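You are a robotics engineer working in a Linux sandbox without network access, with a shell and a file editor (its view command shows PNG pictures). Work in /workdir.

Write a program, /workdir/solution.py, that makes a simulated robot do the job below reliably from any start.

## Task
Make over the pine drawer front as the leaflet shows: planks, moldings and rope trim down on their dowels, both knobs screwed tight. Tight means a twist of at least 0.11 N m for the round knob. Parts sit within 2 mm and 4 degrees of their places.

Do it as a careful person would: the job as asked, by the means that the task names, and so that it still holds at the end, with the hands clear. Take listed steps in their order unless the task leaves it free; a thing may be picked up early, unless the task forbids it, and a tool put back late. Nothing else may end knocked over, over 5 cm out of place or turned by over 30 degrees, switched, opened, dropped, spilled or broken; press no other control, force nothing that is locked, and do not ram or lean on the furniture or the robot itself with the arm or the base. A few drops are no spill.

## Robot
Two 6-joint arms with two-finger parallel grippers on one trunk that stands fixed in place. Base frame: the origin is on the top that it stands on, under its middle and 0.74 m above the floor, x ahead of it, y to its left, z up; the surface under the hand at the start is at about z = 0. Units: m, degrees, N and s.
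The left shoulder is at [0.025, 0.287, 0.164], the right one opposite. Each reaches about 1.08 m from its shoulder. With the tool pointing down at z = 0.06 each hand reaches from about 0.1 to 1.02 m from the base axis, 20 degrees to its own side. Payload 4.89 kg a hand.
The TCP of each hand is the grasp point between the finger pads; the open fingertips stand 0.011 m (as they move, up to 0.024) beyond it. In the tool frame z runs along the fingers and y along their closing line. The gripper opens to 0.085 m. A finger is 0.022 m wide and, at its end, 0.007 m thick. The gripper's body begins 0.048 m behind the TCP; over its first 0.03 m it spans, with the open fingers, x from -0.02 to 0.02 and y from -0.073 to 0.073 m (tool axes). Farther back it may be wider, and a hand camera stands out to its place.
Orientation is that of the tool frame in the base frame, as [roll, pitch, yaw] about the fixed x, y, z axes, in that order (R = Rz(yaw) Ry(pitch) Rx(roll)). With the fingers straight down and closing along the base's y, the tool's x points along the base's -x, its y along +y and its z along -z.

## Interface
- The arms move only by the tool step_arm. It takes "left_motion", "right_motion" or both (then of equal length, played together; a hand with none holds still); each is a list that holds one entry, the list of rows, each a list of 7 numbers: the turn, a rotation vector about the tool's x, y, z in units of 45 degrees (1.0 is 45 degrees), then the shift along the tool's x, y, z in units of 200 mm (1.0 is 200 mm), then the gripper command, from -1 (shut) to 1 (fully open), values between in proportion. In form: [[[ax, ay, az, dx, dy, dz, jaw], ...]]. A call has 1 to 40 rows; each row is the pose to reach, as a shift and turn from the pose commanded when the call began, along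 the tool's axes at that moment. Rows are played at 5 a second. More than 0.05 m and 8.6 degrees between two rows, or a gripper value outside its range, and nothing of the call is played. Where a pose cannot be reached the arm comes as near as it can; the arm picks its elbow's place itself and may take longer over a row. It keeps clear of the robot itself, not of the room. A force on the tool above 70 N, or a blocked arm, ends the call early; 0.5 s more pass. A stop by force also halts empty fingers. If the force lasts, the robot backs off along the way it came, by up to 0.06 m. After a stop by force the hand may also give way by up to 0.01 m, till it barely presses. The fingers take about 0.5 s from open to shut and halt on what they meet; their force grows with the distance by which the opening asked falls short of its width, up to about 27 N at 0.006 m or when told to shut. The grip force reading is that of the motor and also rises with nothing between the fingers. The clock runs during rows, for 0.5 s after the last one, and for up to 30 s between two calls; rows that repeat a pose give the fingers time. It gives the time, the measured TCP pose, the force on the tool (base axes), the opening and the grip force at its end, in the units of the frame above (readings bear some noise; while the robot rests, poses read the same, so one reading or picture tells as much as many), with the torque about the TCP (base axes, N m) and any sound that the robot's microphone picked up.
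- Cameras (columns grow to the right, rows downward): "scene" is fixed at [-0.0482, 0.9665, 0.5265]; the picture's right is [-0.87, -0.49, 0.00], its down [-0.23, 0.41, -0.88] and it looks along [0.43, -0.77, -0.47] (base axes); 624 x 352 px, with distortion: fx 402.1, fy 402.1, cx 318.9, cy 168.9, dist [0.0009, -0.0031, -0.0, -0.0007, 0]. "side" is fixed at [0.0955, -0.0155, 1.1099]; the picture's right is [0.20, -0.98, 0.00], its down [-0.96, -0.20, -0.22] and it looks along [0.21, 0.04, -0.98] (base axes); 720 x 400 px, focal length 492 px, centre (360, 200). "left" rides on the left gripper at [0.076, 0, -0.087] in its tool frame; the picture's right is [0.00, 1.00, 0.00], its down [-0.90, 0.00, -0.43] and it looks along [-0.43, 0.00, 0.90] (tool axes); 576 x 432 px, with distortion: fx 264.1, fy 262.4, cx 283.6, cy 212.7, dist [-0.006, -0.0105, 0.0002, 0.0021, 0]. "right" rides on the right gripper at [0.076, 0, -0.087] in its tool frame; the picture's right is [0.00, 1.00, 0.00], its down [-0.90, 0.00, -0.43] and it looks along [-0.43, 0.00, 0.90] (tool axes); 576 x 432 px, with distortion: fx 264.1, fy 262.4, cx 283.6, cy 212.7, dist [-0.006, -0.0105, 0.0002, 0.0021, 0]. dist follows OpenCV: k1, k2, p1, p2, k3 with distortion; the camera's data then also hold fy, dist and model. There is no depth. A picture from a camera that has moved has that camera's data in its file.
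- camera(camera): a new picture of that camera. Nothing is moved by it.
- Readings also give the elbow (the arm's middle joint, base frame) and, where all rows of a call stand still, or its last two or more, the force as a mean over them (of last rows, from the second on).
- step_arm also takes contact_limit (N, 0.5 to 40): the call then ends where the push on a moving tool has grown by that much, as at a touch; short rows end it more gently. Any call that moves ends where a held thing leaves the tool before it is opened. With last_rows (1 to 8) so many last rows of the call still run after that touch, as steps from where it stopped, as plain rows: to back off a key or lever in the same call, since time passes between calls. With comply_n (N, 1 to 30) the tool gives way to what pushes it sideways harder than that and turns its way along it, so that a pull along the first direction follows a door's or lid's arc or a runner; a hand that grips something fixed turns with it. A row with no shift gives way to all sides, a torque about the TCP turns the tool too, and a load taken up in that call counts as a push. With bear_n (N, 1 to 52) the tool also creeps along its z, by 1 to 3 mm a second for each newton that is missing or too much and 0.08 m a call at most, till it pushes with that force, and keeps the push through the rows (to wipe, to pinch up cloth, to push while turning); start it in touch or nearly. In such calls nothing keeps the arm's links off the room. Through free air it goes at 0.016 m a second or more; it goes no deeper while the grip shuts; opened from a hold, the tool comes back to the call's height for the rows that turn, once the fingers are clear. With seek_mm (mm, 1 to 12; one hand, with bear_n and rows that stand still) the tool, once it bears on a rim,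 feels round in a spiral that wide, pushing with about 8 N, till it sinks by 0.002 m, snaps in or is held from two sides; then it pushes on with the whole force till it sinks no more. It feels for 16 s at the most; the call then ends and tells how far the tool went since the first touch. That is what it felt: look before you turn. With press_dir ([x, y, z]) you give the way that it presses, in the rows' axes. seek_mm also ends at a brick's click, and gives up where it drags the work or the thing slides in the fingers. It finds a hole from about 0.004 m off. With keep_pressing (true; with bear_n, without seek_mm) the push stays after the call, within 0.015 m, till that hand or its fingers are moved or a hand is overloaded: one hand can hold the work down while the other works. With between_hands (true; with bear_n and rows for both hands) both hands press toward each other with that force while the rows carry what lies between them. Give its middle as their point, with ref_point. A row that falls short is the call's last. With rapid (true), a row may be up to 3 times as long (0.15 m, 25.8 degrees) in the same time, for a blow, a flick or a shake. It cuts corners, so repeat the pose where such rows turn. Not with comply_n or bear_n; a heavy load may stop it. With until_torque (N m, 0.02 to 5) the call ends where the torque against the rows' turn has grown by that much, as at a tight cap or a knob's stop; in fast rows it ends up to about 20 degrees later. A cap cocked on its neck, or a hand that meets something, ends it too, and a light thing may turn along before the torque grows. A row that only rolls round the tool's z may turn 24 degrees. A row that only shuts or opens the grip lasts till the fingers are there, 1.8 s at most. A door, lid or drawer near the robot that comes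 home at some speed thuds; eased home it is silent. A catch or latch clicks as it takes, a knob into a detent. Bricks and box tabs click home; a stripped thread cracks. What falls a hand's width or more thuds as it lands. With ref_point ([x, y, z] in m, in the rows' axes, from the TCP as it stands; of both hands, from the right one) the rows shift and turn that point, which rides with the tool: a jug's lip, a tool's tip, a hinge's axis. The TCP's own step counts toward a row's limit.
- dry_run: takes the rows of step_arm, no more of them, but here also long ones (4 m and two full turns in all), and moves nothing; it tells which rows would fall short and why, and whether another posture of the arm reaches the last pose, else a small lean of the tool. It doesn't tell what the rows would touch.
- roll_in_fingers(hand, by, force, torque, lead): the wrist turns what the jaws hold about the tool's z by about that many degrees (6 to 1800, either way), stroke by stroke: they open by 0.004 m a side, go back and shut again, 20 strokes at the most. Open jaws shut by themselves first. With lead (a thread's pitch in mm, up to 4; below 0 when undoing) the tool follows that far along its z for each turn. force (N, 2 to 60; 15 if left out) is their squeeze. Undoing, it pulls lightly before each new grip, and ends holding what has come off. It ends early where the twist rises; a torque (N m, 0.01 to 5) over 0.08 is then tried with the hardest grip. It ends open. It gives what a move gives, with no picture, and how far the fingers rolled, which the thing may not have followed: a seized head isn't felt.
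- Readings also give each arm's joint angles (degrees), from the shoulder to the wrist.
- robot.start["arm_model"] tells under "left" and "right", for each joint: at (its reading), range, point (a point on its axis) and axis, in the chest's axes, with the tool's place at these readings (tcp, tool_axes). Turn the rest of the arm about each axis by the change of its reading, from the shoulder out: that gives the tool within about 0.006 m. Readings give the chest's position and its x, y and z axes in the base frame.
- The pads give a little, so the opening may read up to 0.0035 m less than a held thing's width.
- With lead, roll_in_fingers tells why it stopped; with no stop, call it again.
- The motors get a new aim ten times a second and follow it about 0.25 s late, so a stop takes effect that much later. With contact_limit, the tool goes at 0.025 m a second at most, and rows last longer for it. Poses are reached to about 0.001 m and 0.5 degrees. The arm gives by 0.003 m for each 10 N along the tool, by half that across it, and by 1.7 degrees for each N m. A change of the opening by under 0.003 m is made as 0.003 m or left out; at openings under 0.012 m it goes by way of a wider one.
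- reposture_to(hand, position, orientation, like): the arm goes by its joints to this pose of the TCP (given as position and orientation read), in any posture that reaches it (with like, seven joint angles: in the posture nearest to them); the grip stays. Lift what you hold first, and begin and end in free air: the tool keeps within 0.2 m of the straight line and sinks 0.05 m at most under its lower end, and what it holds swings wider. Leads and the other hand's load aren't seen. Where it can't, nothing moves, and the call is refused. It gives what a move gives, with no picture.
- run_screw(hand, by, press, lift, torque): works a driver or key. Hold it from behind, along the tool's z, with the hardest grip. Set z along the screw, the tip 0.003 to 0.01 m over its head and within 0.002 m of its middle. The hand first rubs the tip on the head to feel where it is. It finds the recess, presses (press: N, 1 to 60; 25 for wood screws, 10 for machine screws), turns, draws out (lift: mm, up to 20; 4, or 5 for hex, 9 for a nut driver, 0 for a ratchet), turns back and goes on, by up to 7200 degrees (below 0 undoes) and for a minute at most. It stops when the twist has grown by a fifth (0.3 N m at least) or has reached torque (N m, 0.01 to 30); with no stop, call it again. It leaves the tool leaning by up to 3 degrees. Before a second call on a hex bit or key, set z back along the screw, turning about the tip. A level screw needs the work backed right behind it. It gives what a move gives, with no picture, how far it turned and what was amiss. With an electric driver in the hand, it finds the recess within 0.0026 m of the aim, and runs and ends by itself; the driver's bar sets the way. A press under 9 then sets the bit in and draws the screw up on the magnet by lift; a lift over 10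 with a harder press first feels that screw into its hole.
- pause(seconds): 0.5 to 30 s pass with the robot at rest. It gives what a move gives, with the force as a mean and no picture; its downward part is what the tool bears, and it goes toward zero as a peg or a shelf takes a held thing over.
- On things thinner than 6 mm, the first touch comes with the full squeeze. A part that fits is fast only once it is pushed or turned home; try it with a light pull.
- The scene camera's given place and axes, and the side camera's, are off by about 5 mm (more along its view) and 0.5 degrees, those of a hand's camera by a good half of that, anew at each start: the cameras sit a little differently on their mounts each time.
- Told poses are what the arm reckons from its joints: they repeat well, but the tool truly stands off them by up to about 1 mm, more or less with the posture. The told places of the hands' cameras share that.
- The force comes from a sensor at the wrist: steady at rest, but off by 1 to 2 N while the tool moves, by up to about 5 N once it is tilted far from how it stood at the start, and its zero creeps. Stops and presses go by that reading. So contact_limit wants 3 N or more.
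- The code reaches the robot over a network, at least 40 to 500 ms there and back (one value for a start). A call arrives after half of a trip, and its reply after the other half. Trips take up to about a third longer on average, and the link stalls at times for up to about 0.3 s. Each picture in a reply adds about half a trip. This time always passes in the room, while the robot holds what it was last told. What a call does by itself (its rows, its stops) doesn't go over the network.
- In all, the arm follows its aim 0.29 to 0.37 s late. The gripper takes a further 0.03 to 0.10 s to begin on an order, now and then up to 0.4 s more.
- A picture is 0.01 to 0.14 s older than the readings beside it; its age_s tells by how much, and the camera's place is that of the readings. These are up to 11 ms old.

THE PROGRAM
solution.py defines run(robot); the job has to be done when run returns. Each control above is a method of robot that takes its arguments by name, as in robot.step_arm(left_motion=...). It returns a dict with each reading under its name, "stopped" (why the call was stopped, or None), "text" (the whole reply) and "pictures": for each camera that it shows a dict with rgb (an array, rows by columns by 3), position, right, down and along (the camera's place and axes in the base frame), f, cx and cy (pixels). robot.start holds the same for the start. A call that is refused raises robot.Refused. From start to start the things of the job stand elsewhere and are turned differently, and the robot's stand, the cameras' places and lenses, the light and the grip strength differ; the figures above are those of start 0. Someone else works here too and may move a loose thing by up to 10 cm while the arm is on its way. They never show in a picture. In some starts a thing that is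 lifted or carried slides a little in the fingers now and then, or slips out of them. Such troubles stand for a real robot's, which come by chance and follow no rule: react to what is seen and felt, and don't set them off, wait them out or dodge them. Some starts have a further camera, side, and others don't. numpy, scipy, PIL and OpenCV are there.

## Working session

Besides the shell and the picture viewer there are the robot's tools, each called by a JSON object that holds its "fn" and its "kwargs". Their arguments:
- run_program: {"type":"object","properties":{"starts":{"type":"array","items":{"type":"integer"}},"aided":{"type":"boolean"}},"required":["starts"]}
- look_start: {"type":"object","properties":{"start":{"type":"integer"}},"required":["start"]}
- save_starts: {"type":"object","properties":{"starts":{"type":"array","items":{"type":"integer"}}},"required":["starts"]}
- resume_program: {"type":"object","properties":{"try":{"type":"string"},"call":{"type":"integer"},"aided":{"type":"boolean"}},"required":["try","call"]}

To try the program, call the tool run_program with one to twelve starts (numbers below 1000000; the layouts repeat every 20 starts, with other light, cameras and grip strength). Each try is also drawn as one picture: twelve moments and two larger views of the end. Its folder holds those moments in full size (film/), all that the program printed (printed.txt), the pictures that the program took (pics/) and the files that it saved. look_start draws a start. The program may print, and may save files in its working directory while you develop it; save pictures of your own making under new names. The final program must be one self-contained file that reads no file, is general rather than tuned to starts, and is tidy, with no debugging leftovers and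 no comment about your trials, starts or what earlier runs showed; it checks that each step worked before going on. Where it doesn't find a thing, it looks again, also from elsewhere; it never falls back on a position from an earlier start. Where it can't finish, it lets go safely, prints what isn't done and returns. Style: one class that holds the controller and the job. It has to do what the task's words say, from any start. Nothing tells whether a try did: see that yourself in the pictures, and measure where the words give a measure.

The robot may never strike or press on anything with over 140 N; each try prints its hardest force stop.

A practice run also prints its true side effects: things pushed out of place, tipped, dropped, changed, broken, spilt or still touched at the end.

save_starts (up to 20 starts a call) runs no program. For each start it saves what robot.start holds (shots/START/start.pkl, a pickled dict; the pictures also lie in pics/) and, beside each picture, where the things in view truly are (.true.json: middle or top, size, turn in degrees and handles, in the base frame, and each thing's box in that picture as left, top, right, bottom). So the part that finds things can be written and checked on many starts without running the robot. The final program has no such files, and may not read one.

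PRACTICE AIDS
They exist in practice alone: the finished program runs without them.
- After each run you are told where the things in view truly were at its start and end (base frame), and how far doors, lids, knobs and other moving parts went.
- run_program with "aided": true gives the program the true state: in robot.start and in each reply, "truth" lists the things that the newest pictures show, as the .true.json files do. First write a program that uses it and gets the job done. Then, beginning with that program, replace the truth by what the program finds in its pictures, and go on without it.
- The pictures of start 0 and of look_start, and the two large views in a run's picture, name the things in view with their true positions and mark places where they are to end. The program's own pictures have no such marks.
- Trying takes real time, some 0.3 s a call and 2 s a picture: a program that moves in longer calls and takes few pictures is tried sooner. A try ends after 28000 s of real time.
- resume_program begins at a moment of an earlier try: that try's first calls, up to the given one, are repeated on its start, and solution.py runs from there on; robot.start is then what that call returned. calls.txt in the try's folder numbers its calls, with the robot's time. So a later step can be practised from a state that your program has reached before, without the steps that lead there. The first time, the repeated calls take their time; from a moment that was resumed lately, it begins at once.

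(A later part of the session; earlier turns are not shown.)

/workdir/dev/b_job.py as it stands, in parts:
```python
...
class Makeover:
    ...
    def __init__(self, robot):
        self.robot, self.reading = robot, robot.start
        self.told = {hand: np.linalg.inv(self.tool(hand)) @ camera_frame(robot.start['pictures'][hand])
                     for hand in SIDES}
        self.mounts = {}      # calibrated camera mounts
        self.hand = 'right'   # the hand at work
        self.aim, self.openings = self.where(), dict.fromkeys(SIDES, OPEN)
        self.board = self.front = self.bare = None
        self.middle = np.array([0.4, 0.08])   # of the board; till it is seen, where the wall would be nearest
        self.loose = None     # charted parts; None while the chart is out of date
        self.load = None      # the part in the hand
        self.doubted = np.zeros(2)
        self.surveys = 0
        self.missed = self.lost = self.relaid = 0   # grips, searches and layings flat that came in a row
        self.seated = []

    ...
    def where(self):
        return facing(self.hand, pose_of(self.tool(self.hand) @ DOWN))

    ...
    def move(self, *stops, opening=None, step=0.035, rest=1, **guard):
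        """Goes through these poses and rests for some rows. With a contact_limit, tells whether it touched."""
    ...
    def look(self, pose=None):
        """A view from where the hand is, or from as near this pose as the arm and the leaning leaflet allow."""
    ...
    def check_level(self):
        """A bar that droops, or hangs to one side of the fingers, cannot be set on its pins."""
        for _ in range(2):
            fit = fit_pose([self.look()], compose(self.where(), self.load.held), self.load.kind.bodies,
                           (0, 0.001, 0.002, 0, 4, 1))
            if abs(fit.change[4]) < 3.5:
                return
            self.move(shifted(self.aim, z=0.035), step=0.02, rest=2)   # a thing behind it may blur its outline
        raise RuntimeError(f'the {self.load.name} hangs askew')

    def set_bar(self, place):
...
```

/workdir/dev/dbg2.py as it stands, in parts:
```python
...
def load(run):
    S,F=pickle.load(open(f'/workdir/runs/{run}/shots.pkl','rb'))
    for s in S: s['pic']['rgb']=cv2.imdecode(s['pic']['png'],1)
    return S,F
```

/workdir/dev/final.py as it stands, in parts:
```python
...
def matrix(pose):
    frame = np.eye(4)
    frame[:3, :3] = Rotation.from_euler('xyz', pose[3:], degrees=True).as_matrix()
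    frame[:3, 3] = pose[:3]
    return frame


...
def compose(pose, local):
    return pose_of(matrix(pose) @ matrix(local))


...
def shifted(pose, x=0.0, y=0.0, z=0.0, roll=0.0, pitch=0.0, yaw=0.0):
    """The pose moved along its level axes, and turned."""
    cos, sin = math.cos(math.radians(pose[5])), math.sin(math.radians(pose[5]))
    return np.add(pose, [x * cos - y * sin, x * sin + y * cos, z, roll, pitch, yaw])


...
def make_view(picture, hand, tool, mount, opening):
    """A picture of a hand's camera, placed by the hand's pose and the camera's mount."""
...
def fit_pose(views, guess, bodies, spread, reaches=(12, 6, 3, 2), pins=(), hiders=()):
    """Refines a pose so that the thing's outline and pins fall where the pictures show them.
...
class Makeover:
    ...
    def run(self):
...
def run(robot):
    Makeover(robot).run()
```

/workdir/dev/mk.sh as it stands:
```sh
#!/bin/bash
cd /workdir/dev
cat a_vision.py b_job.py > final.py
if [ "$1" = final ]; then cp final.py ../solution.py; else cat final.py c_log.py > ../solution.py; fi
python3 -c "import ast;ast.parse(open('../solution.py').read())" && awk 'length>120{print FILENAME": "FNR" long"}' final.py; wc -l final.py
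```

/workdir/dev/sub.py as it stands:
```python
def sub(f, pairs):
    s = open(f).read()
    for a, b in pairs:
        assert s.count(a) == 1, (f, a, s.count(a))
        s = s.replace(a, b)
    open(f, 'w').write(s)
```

{"fn": "run_program", "kwargs": {"starts": [18,13], "aided": true}}

```text
start 18: the program ran to its end; ended at 2357 s after 1308 calls; force stops 0; side effects: none; picture: runs/056_start18/film.png
truly, at the start (base frame, m): pine drawer front middle [0.296, -0.025, 0.028], turned -90.0 degrees; long molding middle [0.427, -0.024, 0.018], turned -90.0 degrees; long molding middle [0.48, -0.024, 0.018], turned 90.0 degrees; short molding middle [0.293, -0.245, 0.018], turned -180.0 degrees; short molding middle [0.293, -0.301, 0.018], turned 0.0 degrees; drilled plank middle [0.347, 0.27, 0.015], turned 0.0 degrees; dark plank middle [0.347, 0.203, 0.015], turned 0.0 degrees; dark plank middle [0.346, 0.337, 0.015], turned 0.0 degrees; rope trim middle [0.364, -0.37, 0.017], turned 0.0 degrees; round knob middle [0.428, -0.244, 0.026], turned -90.0 degrees; round knob middle [0.428, -0.306, 0.026], turned -90.0 degrees; drawer front leaflet middle [0.673, -0.008, 0.133], turned -93.0 degrees; drawer front work board middle [0.361, -0.025, 0.005], turned -90.0 degrees
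truly, at the end (base frame, m): pine drawer front middle [0.296, -0.025, 0.028], turned -90.0 degrees; long molding middle [0.369, -0.025, 0.036], turned 91.0 degrees; long molding middle [0.24, -0.026, 0.036], turned -89.0 degrees; short molding middle [0.306, -0.184, 0.036], turned 0.0 degrees; short molding middle [0.303, 0.133, 0.036], turned -179.0 degrees; drilled plank middle [0.305, -0.025, 0.033], turned -90.0 degrees; dark plank middle [0.27, -0.026, 0.033], turned -90.0 degrees; dark plank middle [0.34, -0.025, 0.033], turned -89.0 degrees; rope trim middle [0.364, -0.369, 0.017], turned 0.0 degrees; round knob middle [0.428, -0.244, 0.026], turned -90.0 degrees; round knob middle [0.428, -0.306, 0.026], turned -90.0 degrees
dark plank: the dark plank has moved
long molding: the long molding hangs askew
short molding: the short molding hangs askew
rope trim: the rope trim hangs askew
rope trim: the rope trim hangs askew
rope trim: the rope trim hangs askew
rope trim: the rope trim hangs askew
rope trim: the rope trim hangs askew
rope trim: the rope trim hangs askew
rope trim: the rope trim hangs askew
rope trim: the rope trim hangs askew
rope trim: the rope trim hangs askew
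rope trim: the rope trim hangs askew
rope trim: the rope trim hangs askew
rope trim: the rope trim hangs askew
rope trim: the rope trim hangs askew
rope trim: the rope trim hangs askew
rope trim: the rope trim hangs askew
rope trim: the rope trim hangs askew
Not done: rope trim, knob, knob

start 13: the program ran to its end; ended at 1473 s after 670 calls; force stops 0; side effects: none; picture: runs/056_start13/film.png
truly, at the start (base frame, m): pine drawer front middle [0.254, 0.02, 0.028], turned -90.0 degrees; long molding middle [0.384, 0.02, 0.018], turned -90.0 degrees; long molding middle [0.438, 0.021, 0.018], turned 90.0 degrees; short molding middle [0.249, -0.2, 0.018], turned -180.0 degrees; short molding middle [0.249, -0.255, 0.018], turned 0.0 degrees; drilled plank middle [0.306, 0.315, 0.015], turned 0.0 degrees; dark plank middle [0.306, 0.248, 0.015], turned 0.0 degrees; dark plank middle [0.306, 0.382, 0.015], turned 0.0 degrees; rope trim middle [0.319, -0.325, 0.017], turned 0.0 degrees; round knob middle [0.384, -0.2, 0.026], turned -90.0 degrees; round knob middle [0.384, -0.262, 0.026], turned -90.0 degrees; drawer front leaflet middle [0.632, -0.068, 0.133], turned -90.0 degrees; drawer front work board middle [0.319, 0.02, 0.005], turned -90.0 degrees
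truly, at the end (base frame, m): pine drawer front middle [0.25, 0.018, 0.028], turned -90.0 degrees; long molding middle [0.323, 0.018, 0.036], turned 90.0 degrees; long molding middle [0.194, 0.018, 0.036], turned -90.0 degrees; short molding middle [0.258, -0.141, 0.036], turned -1.0 degrees; short molding middle [0.258, 0.177, 0.036], turned 180.0 degrees; drilled plank middle [0.259, 0.018, 0.033], turned -90.0 degrees; dark plank middle [0.293, 0.018, 0.033], turned -90.0 degrees; dark plank middle [0.224, 0.018, 0.033], turned -90.0 degrees; rope trim middle [0.175, 0.018, 0.035], turned 90.0 degrees; round knob middle [0.258, -0.067, 0.056], turned -69.0 degrees; round knob middle [0.259, 0.103, 0.056], turned -129.0 degrees
long molding: the long molding hangs askew
short molding: the short molding hangs askew
knob: the knob has moved
The drawer front is made over.
```

```bash
cd /workdir/runs; grep -A3 "> check_level" 056_start18/log.txt | grep " fit " | sed -n 15,32p | cut -c1-160; cd ../dev; cat > t61.py <<'E'
import pickle,sys,numpy as np,cv2
from final import *
S,F=pickle.load(open('../runs/056_start18/shots.pkl','rb'))
F=[f for f in F if 'spread' in f and tuple(f['spread'])==(0,0.001,0.002,0,4,1) and len(f['bodies'][0])==14][:2]
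im=[]
for f in F:
    s=S[f['views'][0]]; p=dict(s['pic']); p['rgb']=cv2.imdecode(p['png'],1); h=s['hand']; r=s['read']
    v=make_view(p,h,matrix(np.r_[r[h+'_position'],r[h+'_orientation']]),s['mount'],r[h+'_opening'])
    g=fit_pose([v],f['guess'],f['bodies'],f['spread']); I=cv2.resize(p['rgb'][...,::-1],None,fx=1.6,fy=1.6)
    for row in g.seen[0][1]: cv2.circle(I,tuple(int(x*1.6) for x in row[3:5]),1,(0,0,255) if row[7] else (255,0,0),-1)
    im.append(I); print(g.change,g.doubt,g.share,[t for t in s['truth'] if 'rope' in t['name']][0]['tilt'])
cv2.imwrite('/workdir/pics/m1.png',np.hstack(im))
E
python3 t61.py
```

```text
[619]   fit [104] chg [0.0, 0.0, -0.3, 0.0, 0.3, 0.1] doubt [0.0, 0.1, 1.6] share 1.00 ends 0.00 pins 0 bias 0.13
[620]   fit [105] chg [0.0, 0.1, -0.3, 0.0, 0.5, 0.1] doubt [0.0, 0.1, 1.6] share 1.00 ends 0.00 pins 0 bias 0.16
[629]   fit [106] chg [-0.0, 0.0, 0.0, 0.0, 0.0, 0.0] doubt [0.0, 0.1, 0.0] share 1.00 ends 0.00 pins 4 bias -0.30
[694]   fit [115] chg [0.0, 0.2, 0.6, 0.0, -0.4, -0.1] doubt [0.0, 0.1, 0.4] share 0.87 ends 0.52 pins 0 bias 0.35
[696]   fit [116] chg [0.0, 0.2, 1.1, 0.0, -0.3, -0.2] doubt [0.0, 0.1, 0.4] share 0.96 ends 0.94 pins 0 bias 0.48
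[792]   fit [134] chg [0.0, 0.1, -0.6, 0.0, -1.1, 0.1] doubt [0.0, 0.1, 0.5] share 0.85 ends 0.36 pins 0 bias -0.07
[794]   fit [135] chg [0.0, 0.2, -0.2, 0.0, -1.4, 0.1] doubt [0.0, 0.1, 0.5] share 0.98 ends 0.91 pins 0 bias 0.00
[802]   fit [136] chg [-0.2, 0.0, 0.0, 0.0, 0.0, 0.1] doubt [0.1, 0.1, 0.0] share 0.98 ends 0.00 pins 2 bias -0.06
[873]   fit [145] chg [0.0, 0.1, 0.2, 0.0, 0.6, -0.0] doubt [0.0, 0.1, 0.4] share 0.93 ends 0.82 pins 0 bias 0.19
[875]   fit [146] chg [0.0, 0.1, 0.1, 0.0, 0.7, -0.0] doubt [0.0, 0.1, 0.4] share 0.98 ends 0.88 pins 0 bias 0.14
[883]   fit [147] chg [0.0, -0.1, 0.0, 0.0, 0.0, 0.0] doubt [0.1, 0.1, 0.0] share 1.00 ends 0.00 pins 2 bias -0.37
[954]   fit [156] chg [0.0, -0.0, -0.5, 0.0, -0.6, 0.0] doubt [0.0, 0.1, 1.8] share 1.00 ends 0.00 pins 0 bias 0.34
[956]   fit [157] chg [0.0, 1.4, 1.5, 0.0, -14.5, 1.7] doubt [0.0, 0.1, 1.9] share 0.82 ends 0.00 pins 0 bias -1.74
[1050]   fit [173] chg [0.0, -0.0, -0.5, 0.0, -1.1, -0.0] doubt [0.0, 0.1, 1.8] share 1.00 ends 0.00 pins 0 bias 0.37
[1052]   fit [174] chg [0.0, 1.5, 1.5, 0.0, -14.7, 1.7] doubt [0.0, 0.1, 1.9] share 0.82 ends 0.00 pins 0 bias -1.81
[1150]   fit [192] chg [0.0, -0.0, -0.5, 0.0, -0.7, -0.1] doubt [0.0, 0.1, 1.8] share 1.00 ends 0.00 pins 0 bias 0.38
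[1151]   fit [193] chg [0.0, 1.4, 1.5, 0.0, -14.7, 1.6] doubt [0.0, 0.1, 1.9] share 0.81 ends 0.00 pins 0 bias -1.78
[1242]   fit [209] chg [0.0, 0.0, -0.5, 0.0, -0.6, -0.0] doubt [0.0, 0.1, 1.8] share 1.00 ends 0.00 pins 0 bias 0.36
[ 0.00000000e+00 -6.19386399e-06 -4.73174603e-04  0.00000000e+00
 -6.42416078e-01  1.06238476e-03] [0.00000000e+00 6.65211230e-05 1.81663469e-03 0.00000000e+00
 5.33649988e-01 3.67615925e-02] 1.0 0
[ 0.00000000e+00  1.39267303e-03  1.48626308e-03  0.00000000e+00
 -1.44546901e+01  1.67950840e+00] [0.00000000e+00 8.24732781e-05 1.85713924e-03 0.00000000e+00
 7.43627623e-01 6.23171487e-02] 0.8156424581005587 0
```

View /workdir/pics/m1.png

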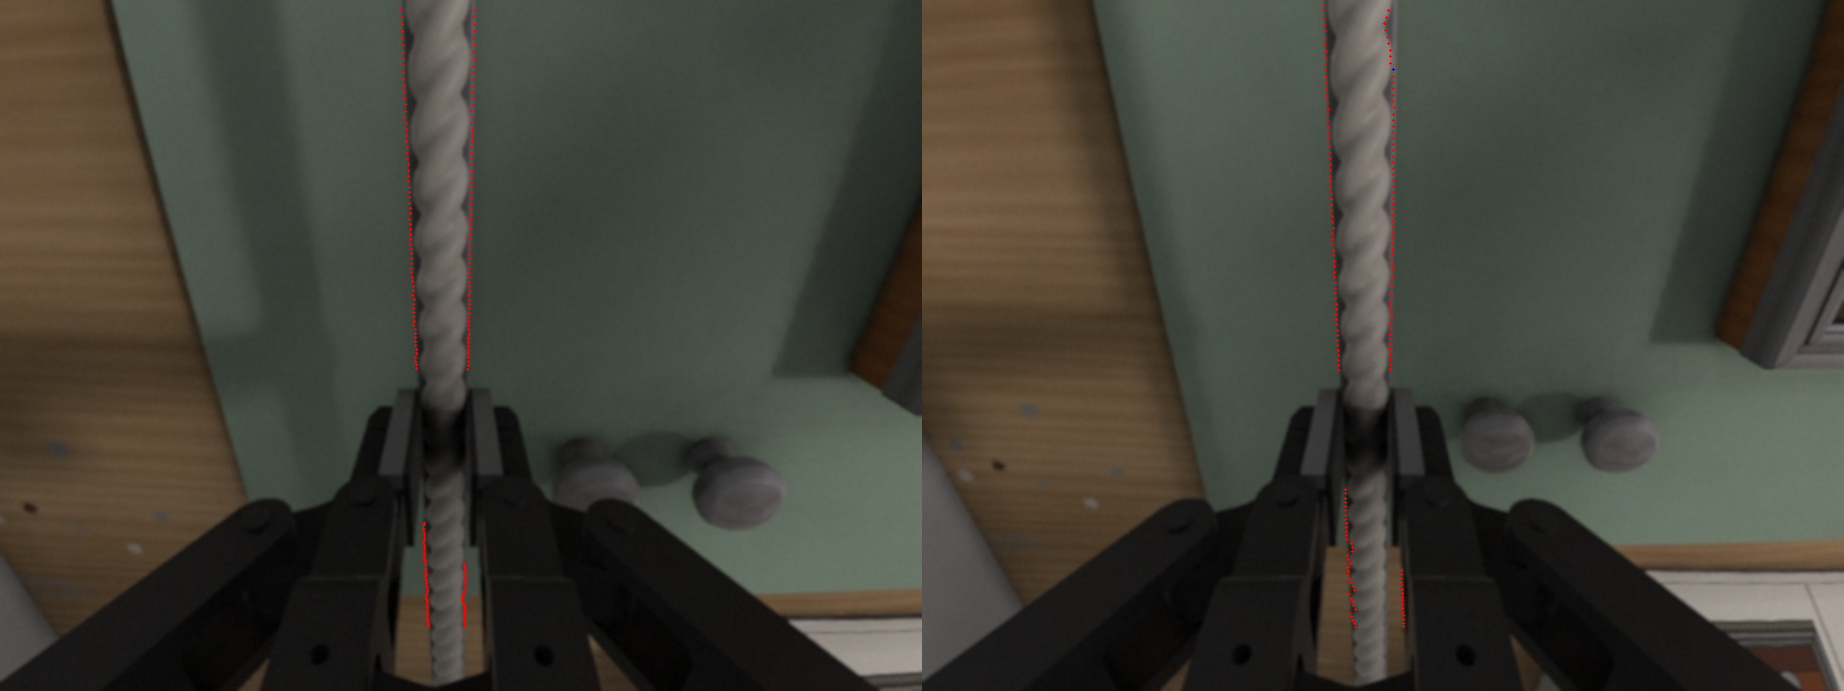

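```bash
cd /workdir/dev; cat > t62.py <<'E'
import pickle,sys,glob,numpy as np,cv2
from multiprocessing import Pool
from final import *
def one(run):
    try: S,F=pickle.load(open(run,'rb'))
    except Exception: return []
    out=[]
    for f in F:
        if 'spread' not in f or tuple(f['spread'])!=(0,0.001,0.002,0,4,1): continue
        s=S[f['views'][0]]
        if not s.get('truth'): continue
        p=dict(s['pic']); p['rgb']=cv2.imdecode(p['png'],1); h=s['hand']; r=s['read']
        v=make_view(p,h,matrix(np.r_[r[h+'_position'],r[h+'_orientation']]),s['mount'],r[h+'_opening'])
        G=[fit_pose([v],f['guess'],f['bodies'],f['spread'],R) for R in ((12,6,3,2),(3,2,2))]
        t=min((t for t in s['truth'] if 'front' not in t['name']),key=lambda t:math.dist(t['centre'],f['guess'][:3]))
        out.append((run.split('/')[-2],f['views'][0],t['name'],t['tilt'],round(1e3*math.dist(t['centre'][:2],f['guess'][:2])),*[round(float(x),2) for g in G for x in (g.change[4],g.share)]))
    return out
if __name__=='__main__':
    R=sum(Pool(4).map(one,sorted(glob.glob('../runs/*/shots.pkl'))),[])
    print(len(R)); seen=0
    for r in R:
        if abs(r[5])>2.5 or abs(r[7])>2.5 or 3<=r[3]<170:
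            if r[0]=='056_start18':
                seen+=1
                if seen>2: continue
            print(*r)
E
timeout 560 python3 t62.py
```

```text
716
008_start1 52 short molding 0 2 -2.92 0.9 -1.21 0.87
038_start71 95 short molding 1 0 1.81 0.98 4.0 0.89
056_start18 157 rope trim 0 1 -14.45 0.82 0.83 1.0
056_start18 174 rope trim 0 1 -14.67 0.82 -0.72 1.0
```

```bash
cd /workdir/dev; python3 - <<'E'
from sub import sub
sub('b_job.py',[('''        """A bar that droops, or hangs to one side of the fingers, cannot be set on its pins."""
        for _ in range(2):
            fit = fit_pose([self.look()], compose(self.where(), self.load.held), self.load.kind.bodies,
                           (0, 0.001, 0.002, 0, 4, 1))
            if abs(fit.change[4]) < 3.5:
                return
            self.move(shifted(self.aim, z=0.035), step=0.02, rest=2)   # a thing behind it may blur its outline
        raise RuntimeError(f'the {self.load.name} hangs askew')
''','''        """Rejects a bar that droops. Things behind it may mislead, so the next grip is judged by touch alone."""
        views, pose = [self.look()], compose(self.where(), self.load.held)
        fits = [fit_pose(views, pose, self.load.kind.bodies, (0, 0.001, 0.002, 0, 4, 1), reaches)
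                for reaches in ((12, 6, 3, 2), (3, 2, 2))]
        self.drooped = not self.drooped and abs(max(fits, key=lambda fit: fit.share).change[4]) > 3.5
        if self.drooped:
            raise RuntimeError(f'the {self.load.name} hangs askew')
'''),("""        self.doubted = np.zeros(2)
""","""        self.doubted = np.zeros(2)   # where a part last seemed to have moved from
        self.drooped = False
""")])
E
./mk.sh final; cp final.py final_v8.py; cp b_job.py b_job_v8.py; diff final_v7.py final_v8.py
```

```text
1387 final.py
712c712
< ATTEMPTS = 12
---
> ATTEMPTS = 16
759c759,760
<         self.doubted = np.zeros(2)
---
>         self.doubted = np.zeros(2)   # where a part last seemed to have moved from
>         self.drooped = False
1236,1239c1237,1242
<         """A bar that droops, or hangs to one side of the fingers, cannot be set on its pins."""
<         fit = fit_pose([self.look()], compose(self.where(), self.load.held), self.load.kind.bodies,
<                        (0, 0.001, 0.002, 0, 4, 1))
<         if abs(fit.change[4]) > 3.5:
---
>         """Rejects a bar that droops. Things behind it may mislead, so the next grip is judged by touch alone."""
>         views, pose = [self.look()], compose(self.where(), self.load.held)
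>         fits = [fit_pose(views, pose, self.load.kind.bodies, (0, 0.001, 0.002, 0, 4, 1), reaches)
>                 for reaches in ((12, 6, 3, 2), (3, 2, 2))]
>         self.drooped = not self.drooped and abs(max(fits, key=lambda fit: fit.share).change[4]) > 3.5
>         if self.drooped:
```

{"fn": "run_program", "kwargs": {"starts": [170,171,172,173,174,175,176,177,178,179]}}

```text
start 170: the program ran to its end; ended at 1221 s after 512 calls; force stops 0; side effects: none; picture: runs/057_start170/film.png
truly, at the start (base frame, m): pine drawer front middle [0.272, 0.076, 0.028], turned -90.0 degrees; long molding middle [0.403, 0.076, 0.018], turned -90.0 degrees; long molding middle [0.456, 0.076, 0.018], turned 90.0 degrees; short molding middle [0.267, -0.144, 0.018], turned -180.0 degrees; short molding middle [0.267, -0.199, 0.018], turned 0.0 degrees; drilled plank middle [0.325, 0.371, 0.015], turned 0.0 degrees; dark plank middle [0.325, 0.304, 0.015], turned 0.0 degrees; dark plank middle [0.325, 0.438, 0.015], turned 0.0 degrees; rope trim middle [0.337, -0.269, 0.017], turned 0.0 degrees; round knob middle [0.402, -0.144, 0.026], turned -90.0 degrees; round knob middle [0.417, -0.202, 0.026], turned 129.0 degrees; drawer front leaflet middle [0.633, 0.101, 0.133], turned -90.0 degrees; drawer front work board middle [0.337, 0.076, 0.005], turned -90.0 degrees
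truly, at the end (base frame, m): pine drawer front middle [0.269, 0.074, 0.028], turned -90.0 degrees; long molding middle [0.341, 0.073, 0.036], turned 90.0 degrees; long molding middle [0.213, 0.074, 0.036], turned -90.0 degrees; short molding middle [0.278, 0.233, 0.036], turned 180.0 degrees; short molding middle [0.276, -0.085, 0.036], turned 0.0 degrees; drilled plank middle [0.277, 0.074, 0.033], turned -90.0 degrees; dark plank middle [0.312, 0.074, 0.033], turned -90.0 degrees; dark plank middle [0.242, 0.074, 0.033], turned -90.0 degrees; rope trim middle [0.194, 0.074, 0.035], turned 90.0 degrees; round knob middle [0.278, 0.158, 0.056], turned 9.0 degrees; round knob middle [0.277, -0.012, 0.056], turned 142.0 degrees
The drawer front is made over.

start 171: the program ran to its end; ended at 1457 s after 552 calls; force stops 0; side effects: none; picture: runs/057_start171/film.png
truly, at the start (base frame, m): pine drawer front middle [0.314, 0.071, 0.028], turned -91.0 degrees; long molding middle [0.445, 0.069, 0.018], turned -91.0 degrees; long molding middle [0.498, 0.069, 0.018], turned 89.0 degrees; short molding middle [0.307, -0.149, 0.018], turned 179.0 degrees; short molding middle [0.307, -0.205, 0.018], turned -1.0 degrees; drilled plank middle [0.37, 0.365, 0.015], turned -1.0 degrees; dark plank middle [0.369, 0.298, 0.015], turned -1.0 degrees; dark plank middle [0.371, 0.432, 0.015], turned -1.0 degrees; rope trim middle [0.376, -0.275, 0.017], turned -1.0 degrees; round knob middle [0.451, -0.152, 0.026], turned -1.0 degrees; round knob middle [0.442, -0.213, 0.026], turned -91.0 degrees; drawer front leaflet middle [0.68, 0.102, 0.133], turned -89.0 degrees; drawer front work board middle [0.379, 0.07, 0.005], turned -91.0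 degrees
truly, at the end (base frame, m): pine drawer front middle [0.311, 0.069, 0.028], turned -91.0 degrees; long molding middle [0.383, 0.067, 0.036], turned 89.0 degrees; long molding middle [0.255, 0.07, 0.036], turned -91.0 degrees; short molding middle [0.322, 0.228, 0.036], turned 179.0 degrees; short molding middle [0.316, -0.091, 0.036], turned -1.0 degrees; drilled plank middle [0.319, 0.068, 0.033], turned -91.0 degrees; dark plank middle [0.354, 0.068, 0.033], turned -91.0 degrees; dark plank middle [0.284, 0.069, 0.033], turned -91.0 degrees; rope trim middle [0.236, 0.07, 0.035], turned 89.0 degrees; round knob middle [0.321, 0.154, 0.056], turned -9.0 degrees; round knob middle [0.318, -0.016, 0.056], turned -80.0 degrees
long molding: stopped in row 4 (right hand): the held thing left the tool; the commanded pose is now the measured one
The drawer front is made over.

start 172: the program ran to its end; ended at 1432 s after 565 calls; force stops 0; side effects: none; picture: runs/057_start172/film.png
truly, at the start (base frame, m): pine drawer front middle [0.266, 0.069, 0.028], turned -89.0 degrees; long molding middle [0.397, 0.071, 0.018], turned -89.0 degrees; long molding middle [0.45, 0.071, 0.018], turned 91.0 degrees; short molding middle [0.264, -0.151, 0.018], turned -179.0 degrees; short molding middle [0.265, -0.206, 0.018], turned 1.0 degrees; drilled plank middle [0.315, 0.365, 0.015], turned 1.0 degrees; dark plank middle [0.316, 0.298, 0.015], turned 1.0 degrees; dark plank middle [0.314, 0.432, 0.015], turned 1.0 degrees; rope trim middle [0.336, -0.275, 0.017], turned 1.0 degrees; round knob middle [0.399, -0.149, 0.026], turned -89.0 degrees; round knob middle [0.413, -0.218, 0.026], turned 51.0 degrees; drawer front leaflet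 middle [0.632, 0.076, 0.133], turned -90.0 degrees; drawer front work board middle [0.331, 0.07, 0.005], turned -89.0 degrees
truly, at the end (base frame, m): pine drawer front middle [0.263, 0.066, 0.028], turned -89.0 degrees; long molding middle [0.335, 0.067, 0.036], turned 91.0 degrees; long molding middle [0.207, 0.066, 0.036], turned -89.0 degrees; short molding middle [0.273, -0.093, 0.036], turned 1.0 degrees; short molding middle [0.269, 0.225, 0.036], turned -179.0 degrees; drilled plank middle [0.271, 0.067, 0.033], turned -89.0 degrees; dark plank middle [0.306, 0.067, 0.033], turned -89.0 degrees; dark plank middle [0.236, 0.066, 0.033], turned -89.0 degrees; rope trim middle [0.188, 0.066, 0.035], turned 91.0 degrees; round knob middle [0.27, 0.151, 0.056], turned -48.0 degrees; round knob middle [0.272, -0.019, 0.056], turned 80.0 degrees
long molding: the long molding has moved
The drawer front is made over.

start 173: the program ran to its end; ended at 1148 s after 504 calls; force stops 0; side effects: none; picture: runs/057_start173/film.png
truly, at the start (base frame, m): pine drawer front middle [0.254, 0.02, 0.028], turned -90.0 degrees; long molding middle [0.384, 0.02, 0.018], turned -90.0 degrees; long molding middle [0.438, 0.021, 0.018], turned 90.0 degrees; short molding middle [0.249, -0.2, 0.018], turned -180.0 degrees; short molding middle [0.249, -0.255, 0.018], turned 0.0 degrees; drilled plank middle [0.306, 0.315, 0.015], turned 0.0 degrees; dark plank middle [0.306, 0.248, 0.015], turned 0.0 degrees; dark plank middle [0.306, 0.382, 0.015], turned 0.0 degrees; rope trim middle [0.319, -0.325, 0.017], turned 0.0 degrees; round knob middle [0.384, -0.2, 0.026], turned -90.0 degrees; round knob middle [0.384, -0.262, 0.026],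 turned -90.0 degrees; drawer front leaflet middle [0.632, -0.068, 0.133], turned -90.0 degrees; drawer front work board middle [0.319, 0.02, 0.005], turned -90.0 degrees
truly, at the end (base frame, m): pine drawer front middle [0.251, 0.019, 0.028], turned -90.0 degrees; long molding middle [0.195, 0.019, 0.036], turned -90.0 degrees; long molding middle [0.323, 0.019, 0.036], turned 90.0 degrees; short molding middle [0.259, -0.14, 0.036], turned 0.0 degrees; short molding middle [0.259, 0.178, 0.036], turned 180.0 degrees; drilled plank middle [0.259, 0.019, 0.033], turned -90.0 degrees; dark plank middle [0.294, 0.019, 0.033], turned -90.0 degrees; dark plank middle [0.224, 0.019, 0.033], turned -90.0 degrees; rope trim middle [0.175, 0.019, 0.035], turned 90.0 degrees; round knob middle [0.259, -0.066, 0.056], turned -81.0 degrees; round knob middle [0.259, 0.104, 0.056], turned -126.0 degrees
knob: the drawer front is not where it was
The drawer front is made over.

start 174: the program ran to its end; ended at 1265 s after 512 calls; force stops 0; side effects: none; picture: runs/057_start174/film.png
truly, at the start (base frame, m): pine drawer front middle [0.298, 0.076, 0.028], turned -90.0 degrees; long molding middle [0.429, 0.075, 0.018], turned -90.0 degrees; long molding middle [0.482, 0.075, 0.018], turned 90.0 degrees; short molding middle [0.292, -0.144, 0.018], turned 180.0 degrees; short molding middle [0.292, -0.199, 0.018], turned 0.0 degrees; drilled plank middle [0.353, 0.371, 0.015], turned 0.0 degrees; dark plank middle [0.352, 0.304, 0.015], turned 0.0 degrees; dark plank middle [0.353, 0.438, 0.015], turned 0.0 degrees; rope trim middle [0.361, -0.269, 0.017], turned 0.0 degrees; round knob middle [0.427, -0.145, 0.026], turned -90.0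 degrees; round knob middle [0.418, -0.224, 0.026], turned 90.0 degrees; drawer front leaflet middle [0.667, 0.046, 0.133], turned -86.0 degrees; drawer front work board middle [0.363, 0.076, 0.005], turned -90.0 degrees
truly, at the end (base frame, m): pine drawer front middle [0.294, 0.073, 0.028], turned -90.0 degrees; long molding middle [0.366, 0.073, 0.036], turned 90.0 degrees; long molding middle [0.238, 0.074, 0.036], turned -90.0 degrees; short molding middle [0.303, 0.233, 0.036], turned 180.0 degrees; short molding middle [0.301, -0.086, 0.036], turned 0.0 degrees; drilled plank middle [0.302, 0.074, 0.033], turned -91.0 degrees; dark plank middle [0.337, 0.073, 0.033], turned -90.0 degrees; dark plank middle [0.267, 0.073, 0.033], turned -90.0 degrees; rope trim middle [0.219, 0.074, 0.035], turned 90.0 degrees; round knob middle [0.303, 0.158, 0.056], turned -8.0 degrees; round knob middle [0.301, -0.012, 0.056], turned 56.0 degrees
The drawer front is made over.

start 175: the program ran to its end; ended at 1144 s after 510 calls; force stops 0; side effects: none; picture: runs/057_start175/film.png
truly, at the start (base frame, m): pine drawer front middle [0.315, 0.073, 0.028], turned -91.0 degrees; long molding middle [0.446, 0.07, 0.018], turned -91.0 degrees; long molding middle [0.499, 0.069, 0.018], turned 89.0 degrees; short molding middle [0.306, -0.147, 0.018], turned 179.0 degrees; short molding middle [0.287, -0.198, 0.018], turned -170.0 degrees; drilled plank middle [0.373, 0.367, 0.015], turned -1.0 degrees; dark plank middle [0.372, 0.3, 0.015], turned -1.0 degrees; dark plank middle [0.374, 0.434, 0.015], turned -1.0 degrees; rope trim middle [0.374, -0.273, 0.017], turned -1.0 degrees; round knob middle [0.441, -0.15, 0.026], turned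 -91.0 degrees; round knob middle [0.44, -0.212, 0.026], turned -91.0 degrees; drawer front leaflet middle [0.682, 0.076, 0.133], turned -90.0 degrees; drawer front work board middle [0.38, 0.071, 0.005], turned -91.0 degrees
truly, at the end (base frame, m): pine drawer front middle [0.311, 0.071, 0.028], turned -92.0 degrees; long molding middle [0.383, 0.068, 0.036], turned 88.0 degrees; long molding middle [0.255, 0.072, 0.036], turned -92.0 degrees; short molding middle [0.324, 0.229, 0.036], turned 178.0 degrees; short molding middle [0.314, -0.089, 0.036], turned -2.0 degrees; drilled plank middle [0.32, 0.071, 0.033], turned -92.0 degrees; dark plank middle [0.354, 0.069, 0.033], turned -92.0 degrees; dark plank middle [0.284, 0.072, 0.033], turned -92.0 degrees; rope trim middle [0.236, 0.073, 0.035], turned 88.0 degrees; round knob middle [0.322, 0.155, 0.056], turned -158.0 degrees; round knob middle [0.316, -0.015, 0.056], turned -83.0 degrees
knob: the drawer front is not where it was
The drawer front is made over.

start 176: the program ran to its end; ended at 1383 s after 606 calls; force stops 0; side effects: none; picture: runs/057_start176/film.png
truly, at the start (base frame, m): pine drawer front middle [0.277, 0.025, 0.028], turned -90.0 degrees; long molding middle [0.407, 0.024, 0.018], turned -90.0 degrees; long molding middle [0.461, 0.024, 0.018], turned 90.0 degrees; short molding middle [0.271, -0.195, 0.018], turned 180.0 degrees; short molding middle [0.27, -0.25, 0.018], turned 0.0 degrees; drilled plank middle [0.331, 0.32, 0.015], turned 0.0 degrees; dark plank middle [0.331, 0.253, 0.015], turned 0.0 degrees; dark plank middle [0.327, 0.458, 0.015], turned 10.0 degrees; rope trim middle [0.34, -0.32, 0.017], turned 0.0 degrees; round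 knob middle [0.406, -0.196, 0.026], turned -90.0 degrees; round knob middle [0.405, -0.258, 0.026], turned -90.0 degrees; drawer front leaflet middle [0.632, 0.026, 0.133], turned -90.0 degrees; drawer front work board middle [0.342, 0.025, 0.005], turned -90.0 degrees
truly, at the end (base frame, m): pine drawer front middle [0.273, 0.023, 0.028], turned -91.0 degrees; long molding middle [0.345, 0.022, 0.036], turned 89.0 degrees; long molding middle [0.216, 0.024, 0.036], turned -91.0 degrees; short molding middle [0.278, -0.136, 0.036], turned -1.0 degrees; short molding middle [0.283, 0.182, 0.036], turned 179.0 degrees; drilled plank middle [0.28, 0.023, 0.033], turned -91.0 degrees; dark plank middle [0.316, 0.022, 0.033], turned -91.0 degrees; dark plank middle [0.246, 0.024, 0.033], turned -91.0 degrees; rope trim middle [0.197, 0.024, 0.035], turned 89.0 degrees; round knob middle [0.282, 0.108, 0.056], turned -82.0 degrees; round knob middle [0.279, -0.062, 0.056], turned -86.0 degrees
dark plank: the dark plank lay askew and is laid flat first
knob: the knob has moved
The drawer front is made over.

start 177: the program ran to its end; ended at 1158 s after 494 calls; force stops 0; side effects: none; picture: runs/057_start177/film.png
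truly, at the start (base frame, m): pine drawer front middle [0.322, 0.076, 0.028], turned -90.0 degrees; long molding middle [0.453, 0.076, 0.018], turned -90.0 degrees; long molding middle [0.507, 0.091, 0.018], turned 85.0 degrees; short molding middle [0.317, -0.144, 0.018], turned -180.0 degrees; short molding middle [0.317, -0.199, 0.018], turned 0.0 degrees; drilled plank middle [0.375, 0.371, 0.015], turned 0.0 degrees; dark plank middle [0.375, 0.304, 0.015], turned 0.0 degrees; dark plank middle [0.375, 0.438, 0.015], turned 0.0 degrees; rope trim middle [0.387, -0.269, 0.017], turned 0.0 degrees; round knob middle [0.452, -0.144, 0.026], turned -90.0 degrees; round knob middle [0.452, -0.206, 0.026], turned -90.0 degrees; drawer front leaflet middle [0.679, 0.108, 0.133], turned -92.0 degrees; drawer front work board middle [0.387, 0.076, 0.005], turned -90.0 degrees
truly, at the end (base frame, m): pine drawer front middle [0.32, 0.074, 0.028], turned -90.0 degrees; long molding middle [0.264, 0.074, 0.036], turned -90.0 degrees; long molding middle [0.392, 0.074, 0.036], turned 90.0 degrees; short molding middle [0.329, 0.233, 0.036], turned 180.0 degrees; short molding middle [0.328, -0.085, 0.036], turned 0.0 degrees; drilled plank middle [0.328, 0.074, 0.033], turned -90.0 degrees; dark plank middle [0.363, 0.074, 0.033], turned -90.0 degrees; dark plank middle [0.293, 0.074, 0.033], turned -90.0 degrees; rope trim middle [0.245, 0.074, 0.035], turned 90.0 degrees; round knob middle [0.328, 0.159, 0.056], turned -8.0 degrees; round knob middle [0.328, -0.011, 0.056], turned -69.0 degrees
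The drawer front is made over.

start 178: the program ran to its end; ended at 1182 s after 511 calls; force stops 0; side effects: none; picture: runs/057_start178/film.png
truly, at the start (base frame, m): pine drawer front middle [0.296, -0.025, 0.028], turned -90.0 degrees; long molding middle [0.427, -0.024, 0.018], turned -90.0 degrees; long molding middle [0.48, -0.024, 0.018], turned 90.0 degrees; short molding middle [0.293, -0.245, 0.018], turned -180.0 degrees; short molding middle [0.294, -0.301, 0.018], turned 0.0 degrees; drilled plank middle [0.347, 0.27, 0.015], turned 0.0 degrees; dark plank middle [0.347, 0.203, 0.015], turned 0.0 degrees; dark plank middle [0.346, 0.337, 0.015], turned 0.0 degrees; rope trim middle [0.364, -0.37, 0.017], turned 0.0 degrees; round knob middle [0.428, -0.244, 0.026], turned -90.0 degrees; round knob middle [0.429, -0.306, 0.026], turned -90.0 degrees; drawer front leaflet middle [0.673, -0.008, 0.133], turned -93.0 degrees; drawer front work board middle [0.361, -0.025, 0.005], turned -90.0 degrees
truly, at the end (base frame, m): pine drawer front middle [0.294, -0.027, 0.028], turned -90.0 degrees; long molding middle [0.367, -0.027, 0.036], turned 90.0 degrees; long molding middle [0.238, -0.028, 0.036], turned -90.0 degrees; short molding middle [0.304, -0.186, 0.036], turned 0.0 degrees; short molding middle [0.301, 0.132, 0.036], turned -180.0 degrees; drilled plank middle [0.302, -0.028, 0.033], turned -89.0 degrees; dark plank middle [0.267, -0.027, 0.033], turned -90.0 degrees; dark plank middle [0.337, -0.027, 0.033], turned -90.0 degrees; rope trim middle [0.219, -0.028, 0.035], turned 90.0 degrees; round knob middle [0.302, 0.058, 0.056], turned -114.0 degrees; round knob middle [0.303, -0.112, 0.056],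 turned -87.0 degrees
The drawer front is made over.

start 179: the program ran to its end; ended at 1269 s after 502 calls; force stops 0; side effects: none; picture: runs/057_start179/film.png
truly, at the start (base frame, m): pine drawer front middle [0.306, 0.071, 0.028], turned -88.0 degrees; long molding middle [0.437, 0.075, 0.018], turned -88.0 degrees; long molding middle [0.49, 0.076, 0.018], turned 92.0 degrees; short molding middle [0.307, -0.149, 0.018], turned -178.0 degrees; short molding middle [0.309, -0.204, 0.018], turned 2.0 degrees; drilled plank middle [0.351, 0.367, 0.015], turned 2.0 degrees; dark plank middle [0.353, 0.3, 0.015], turned 2.0 degrees; dark plank middle [0.349, 0.434, 0.015], turned 2.0 degrees; rope trim middle [0.381, -0.272, 0.017], turned 2.0 degrees; round knob middle [0.442, -0.145, 0.026], turned -88.0 degrees; round knob middle [0.444, -0.207, 0.026], turned -88.0 degrees; drawer front leaflet middle [0.678, 0.163, 0.133], turned -88.0 degrees; drawer front work board middle [0.371, 0.073, 0.005], turned -88.0 degrees
truly, at the end (base frame, m): pine drawer front middle [0.304, 0.069, 0.028], turned -89.0 degrees; long molding middle [0.376, 0.071, 0.036], turned 91.0 degrees; long molding middle [0.247, 0.068, 0.036], turned -89.0 degrees; short molding middle [0.309, 0.228, 0.036], turned -179.0 degrees; short molding middle [0.315, -0.09, 0.036], turned 1.0 degrees; drilled plank middle [0.312, 0.069, 0.033], turned -89.0 degrees; dark plank middle [0.347, 0.07, 0.033], turned -89.0 degrees; dark plank middle [0.277, 0.069, 0.033], turned -89.0 degrees; rope trim middle [0.229, 0.067, 0.035], turned 91.0 degrees; round knob middle [0.31, 0.154, 0.056], turned -154.0 degrees; round knob middle [0.314, -0.015, 0.056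], turned -98.0 degrees
The drawer front is made over.
```

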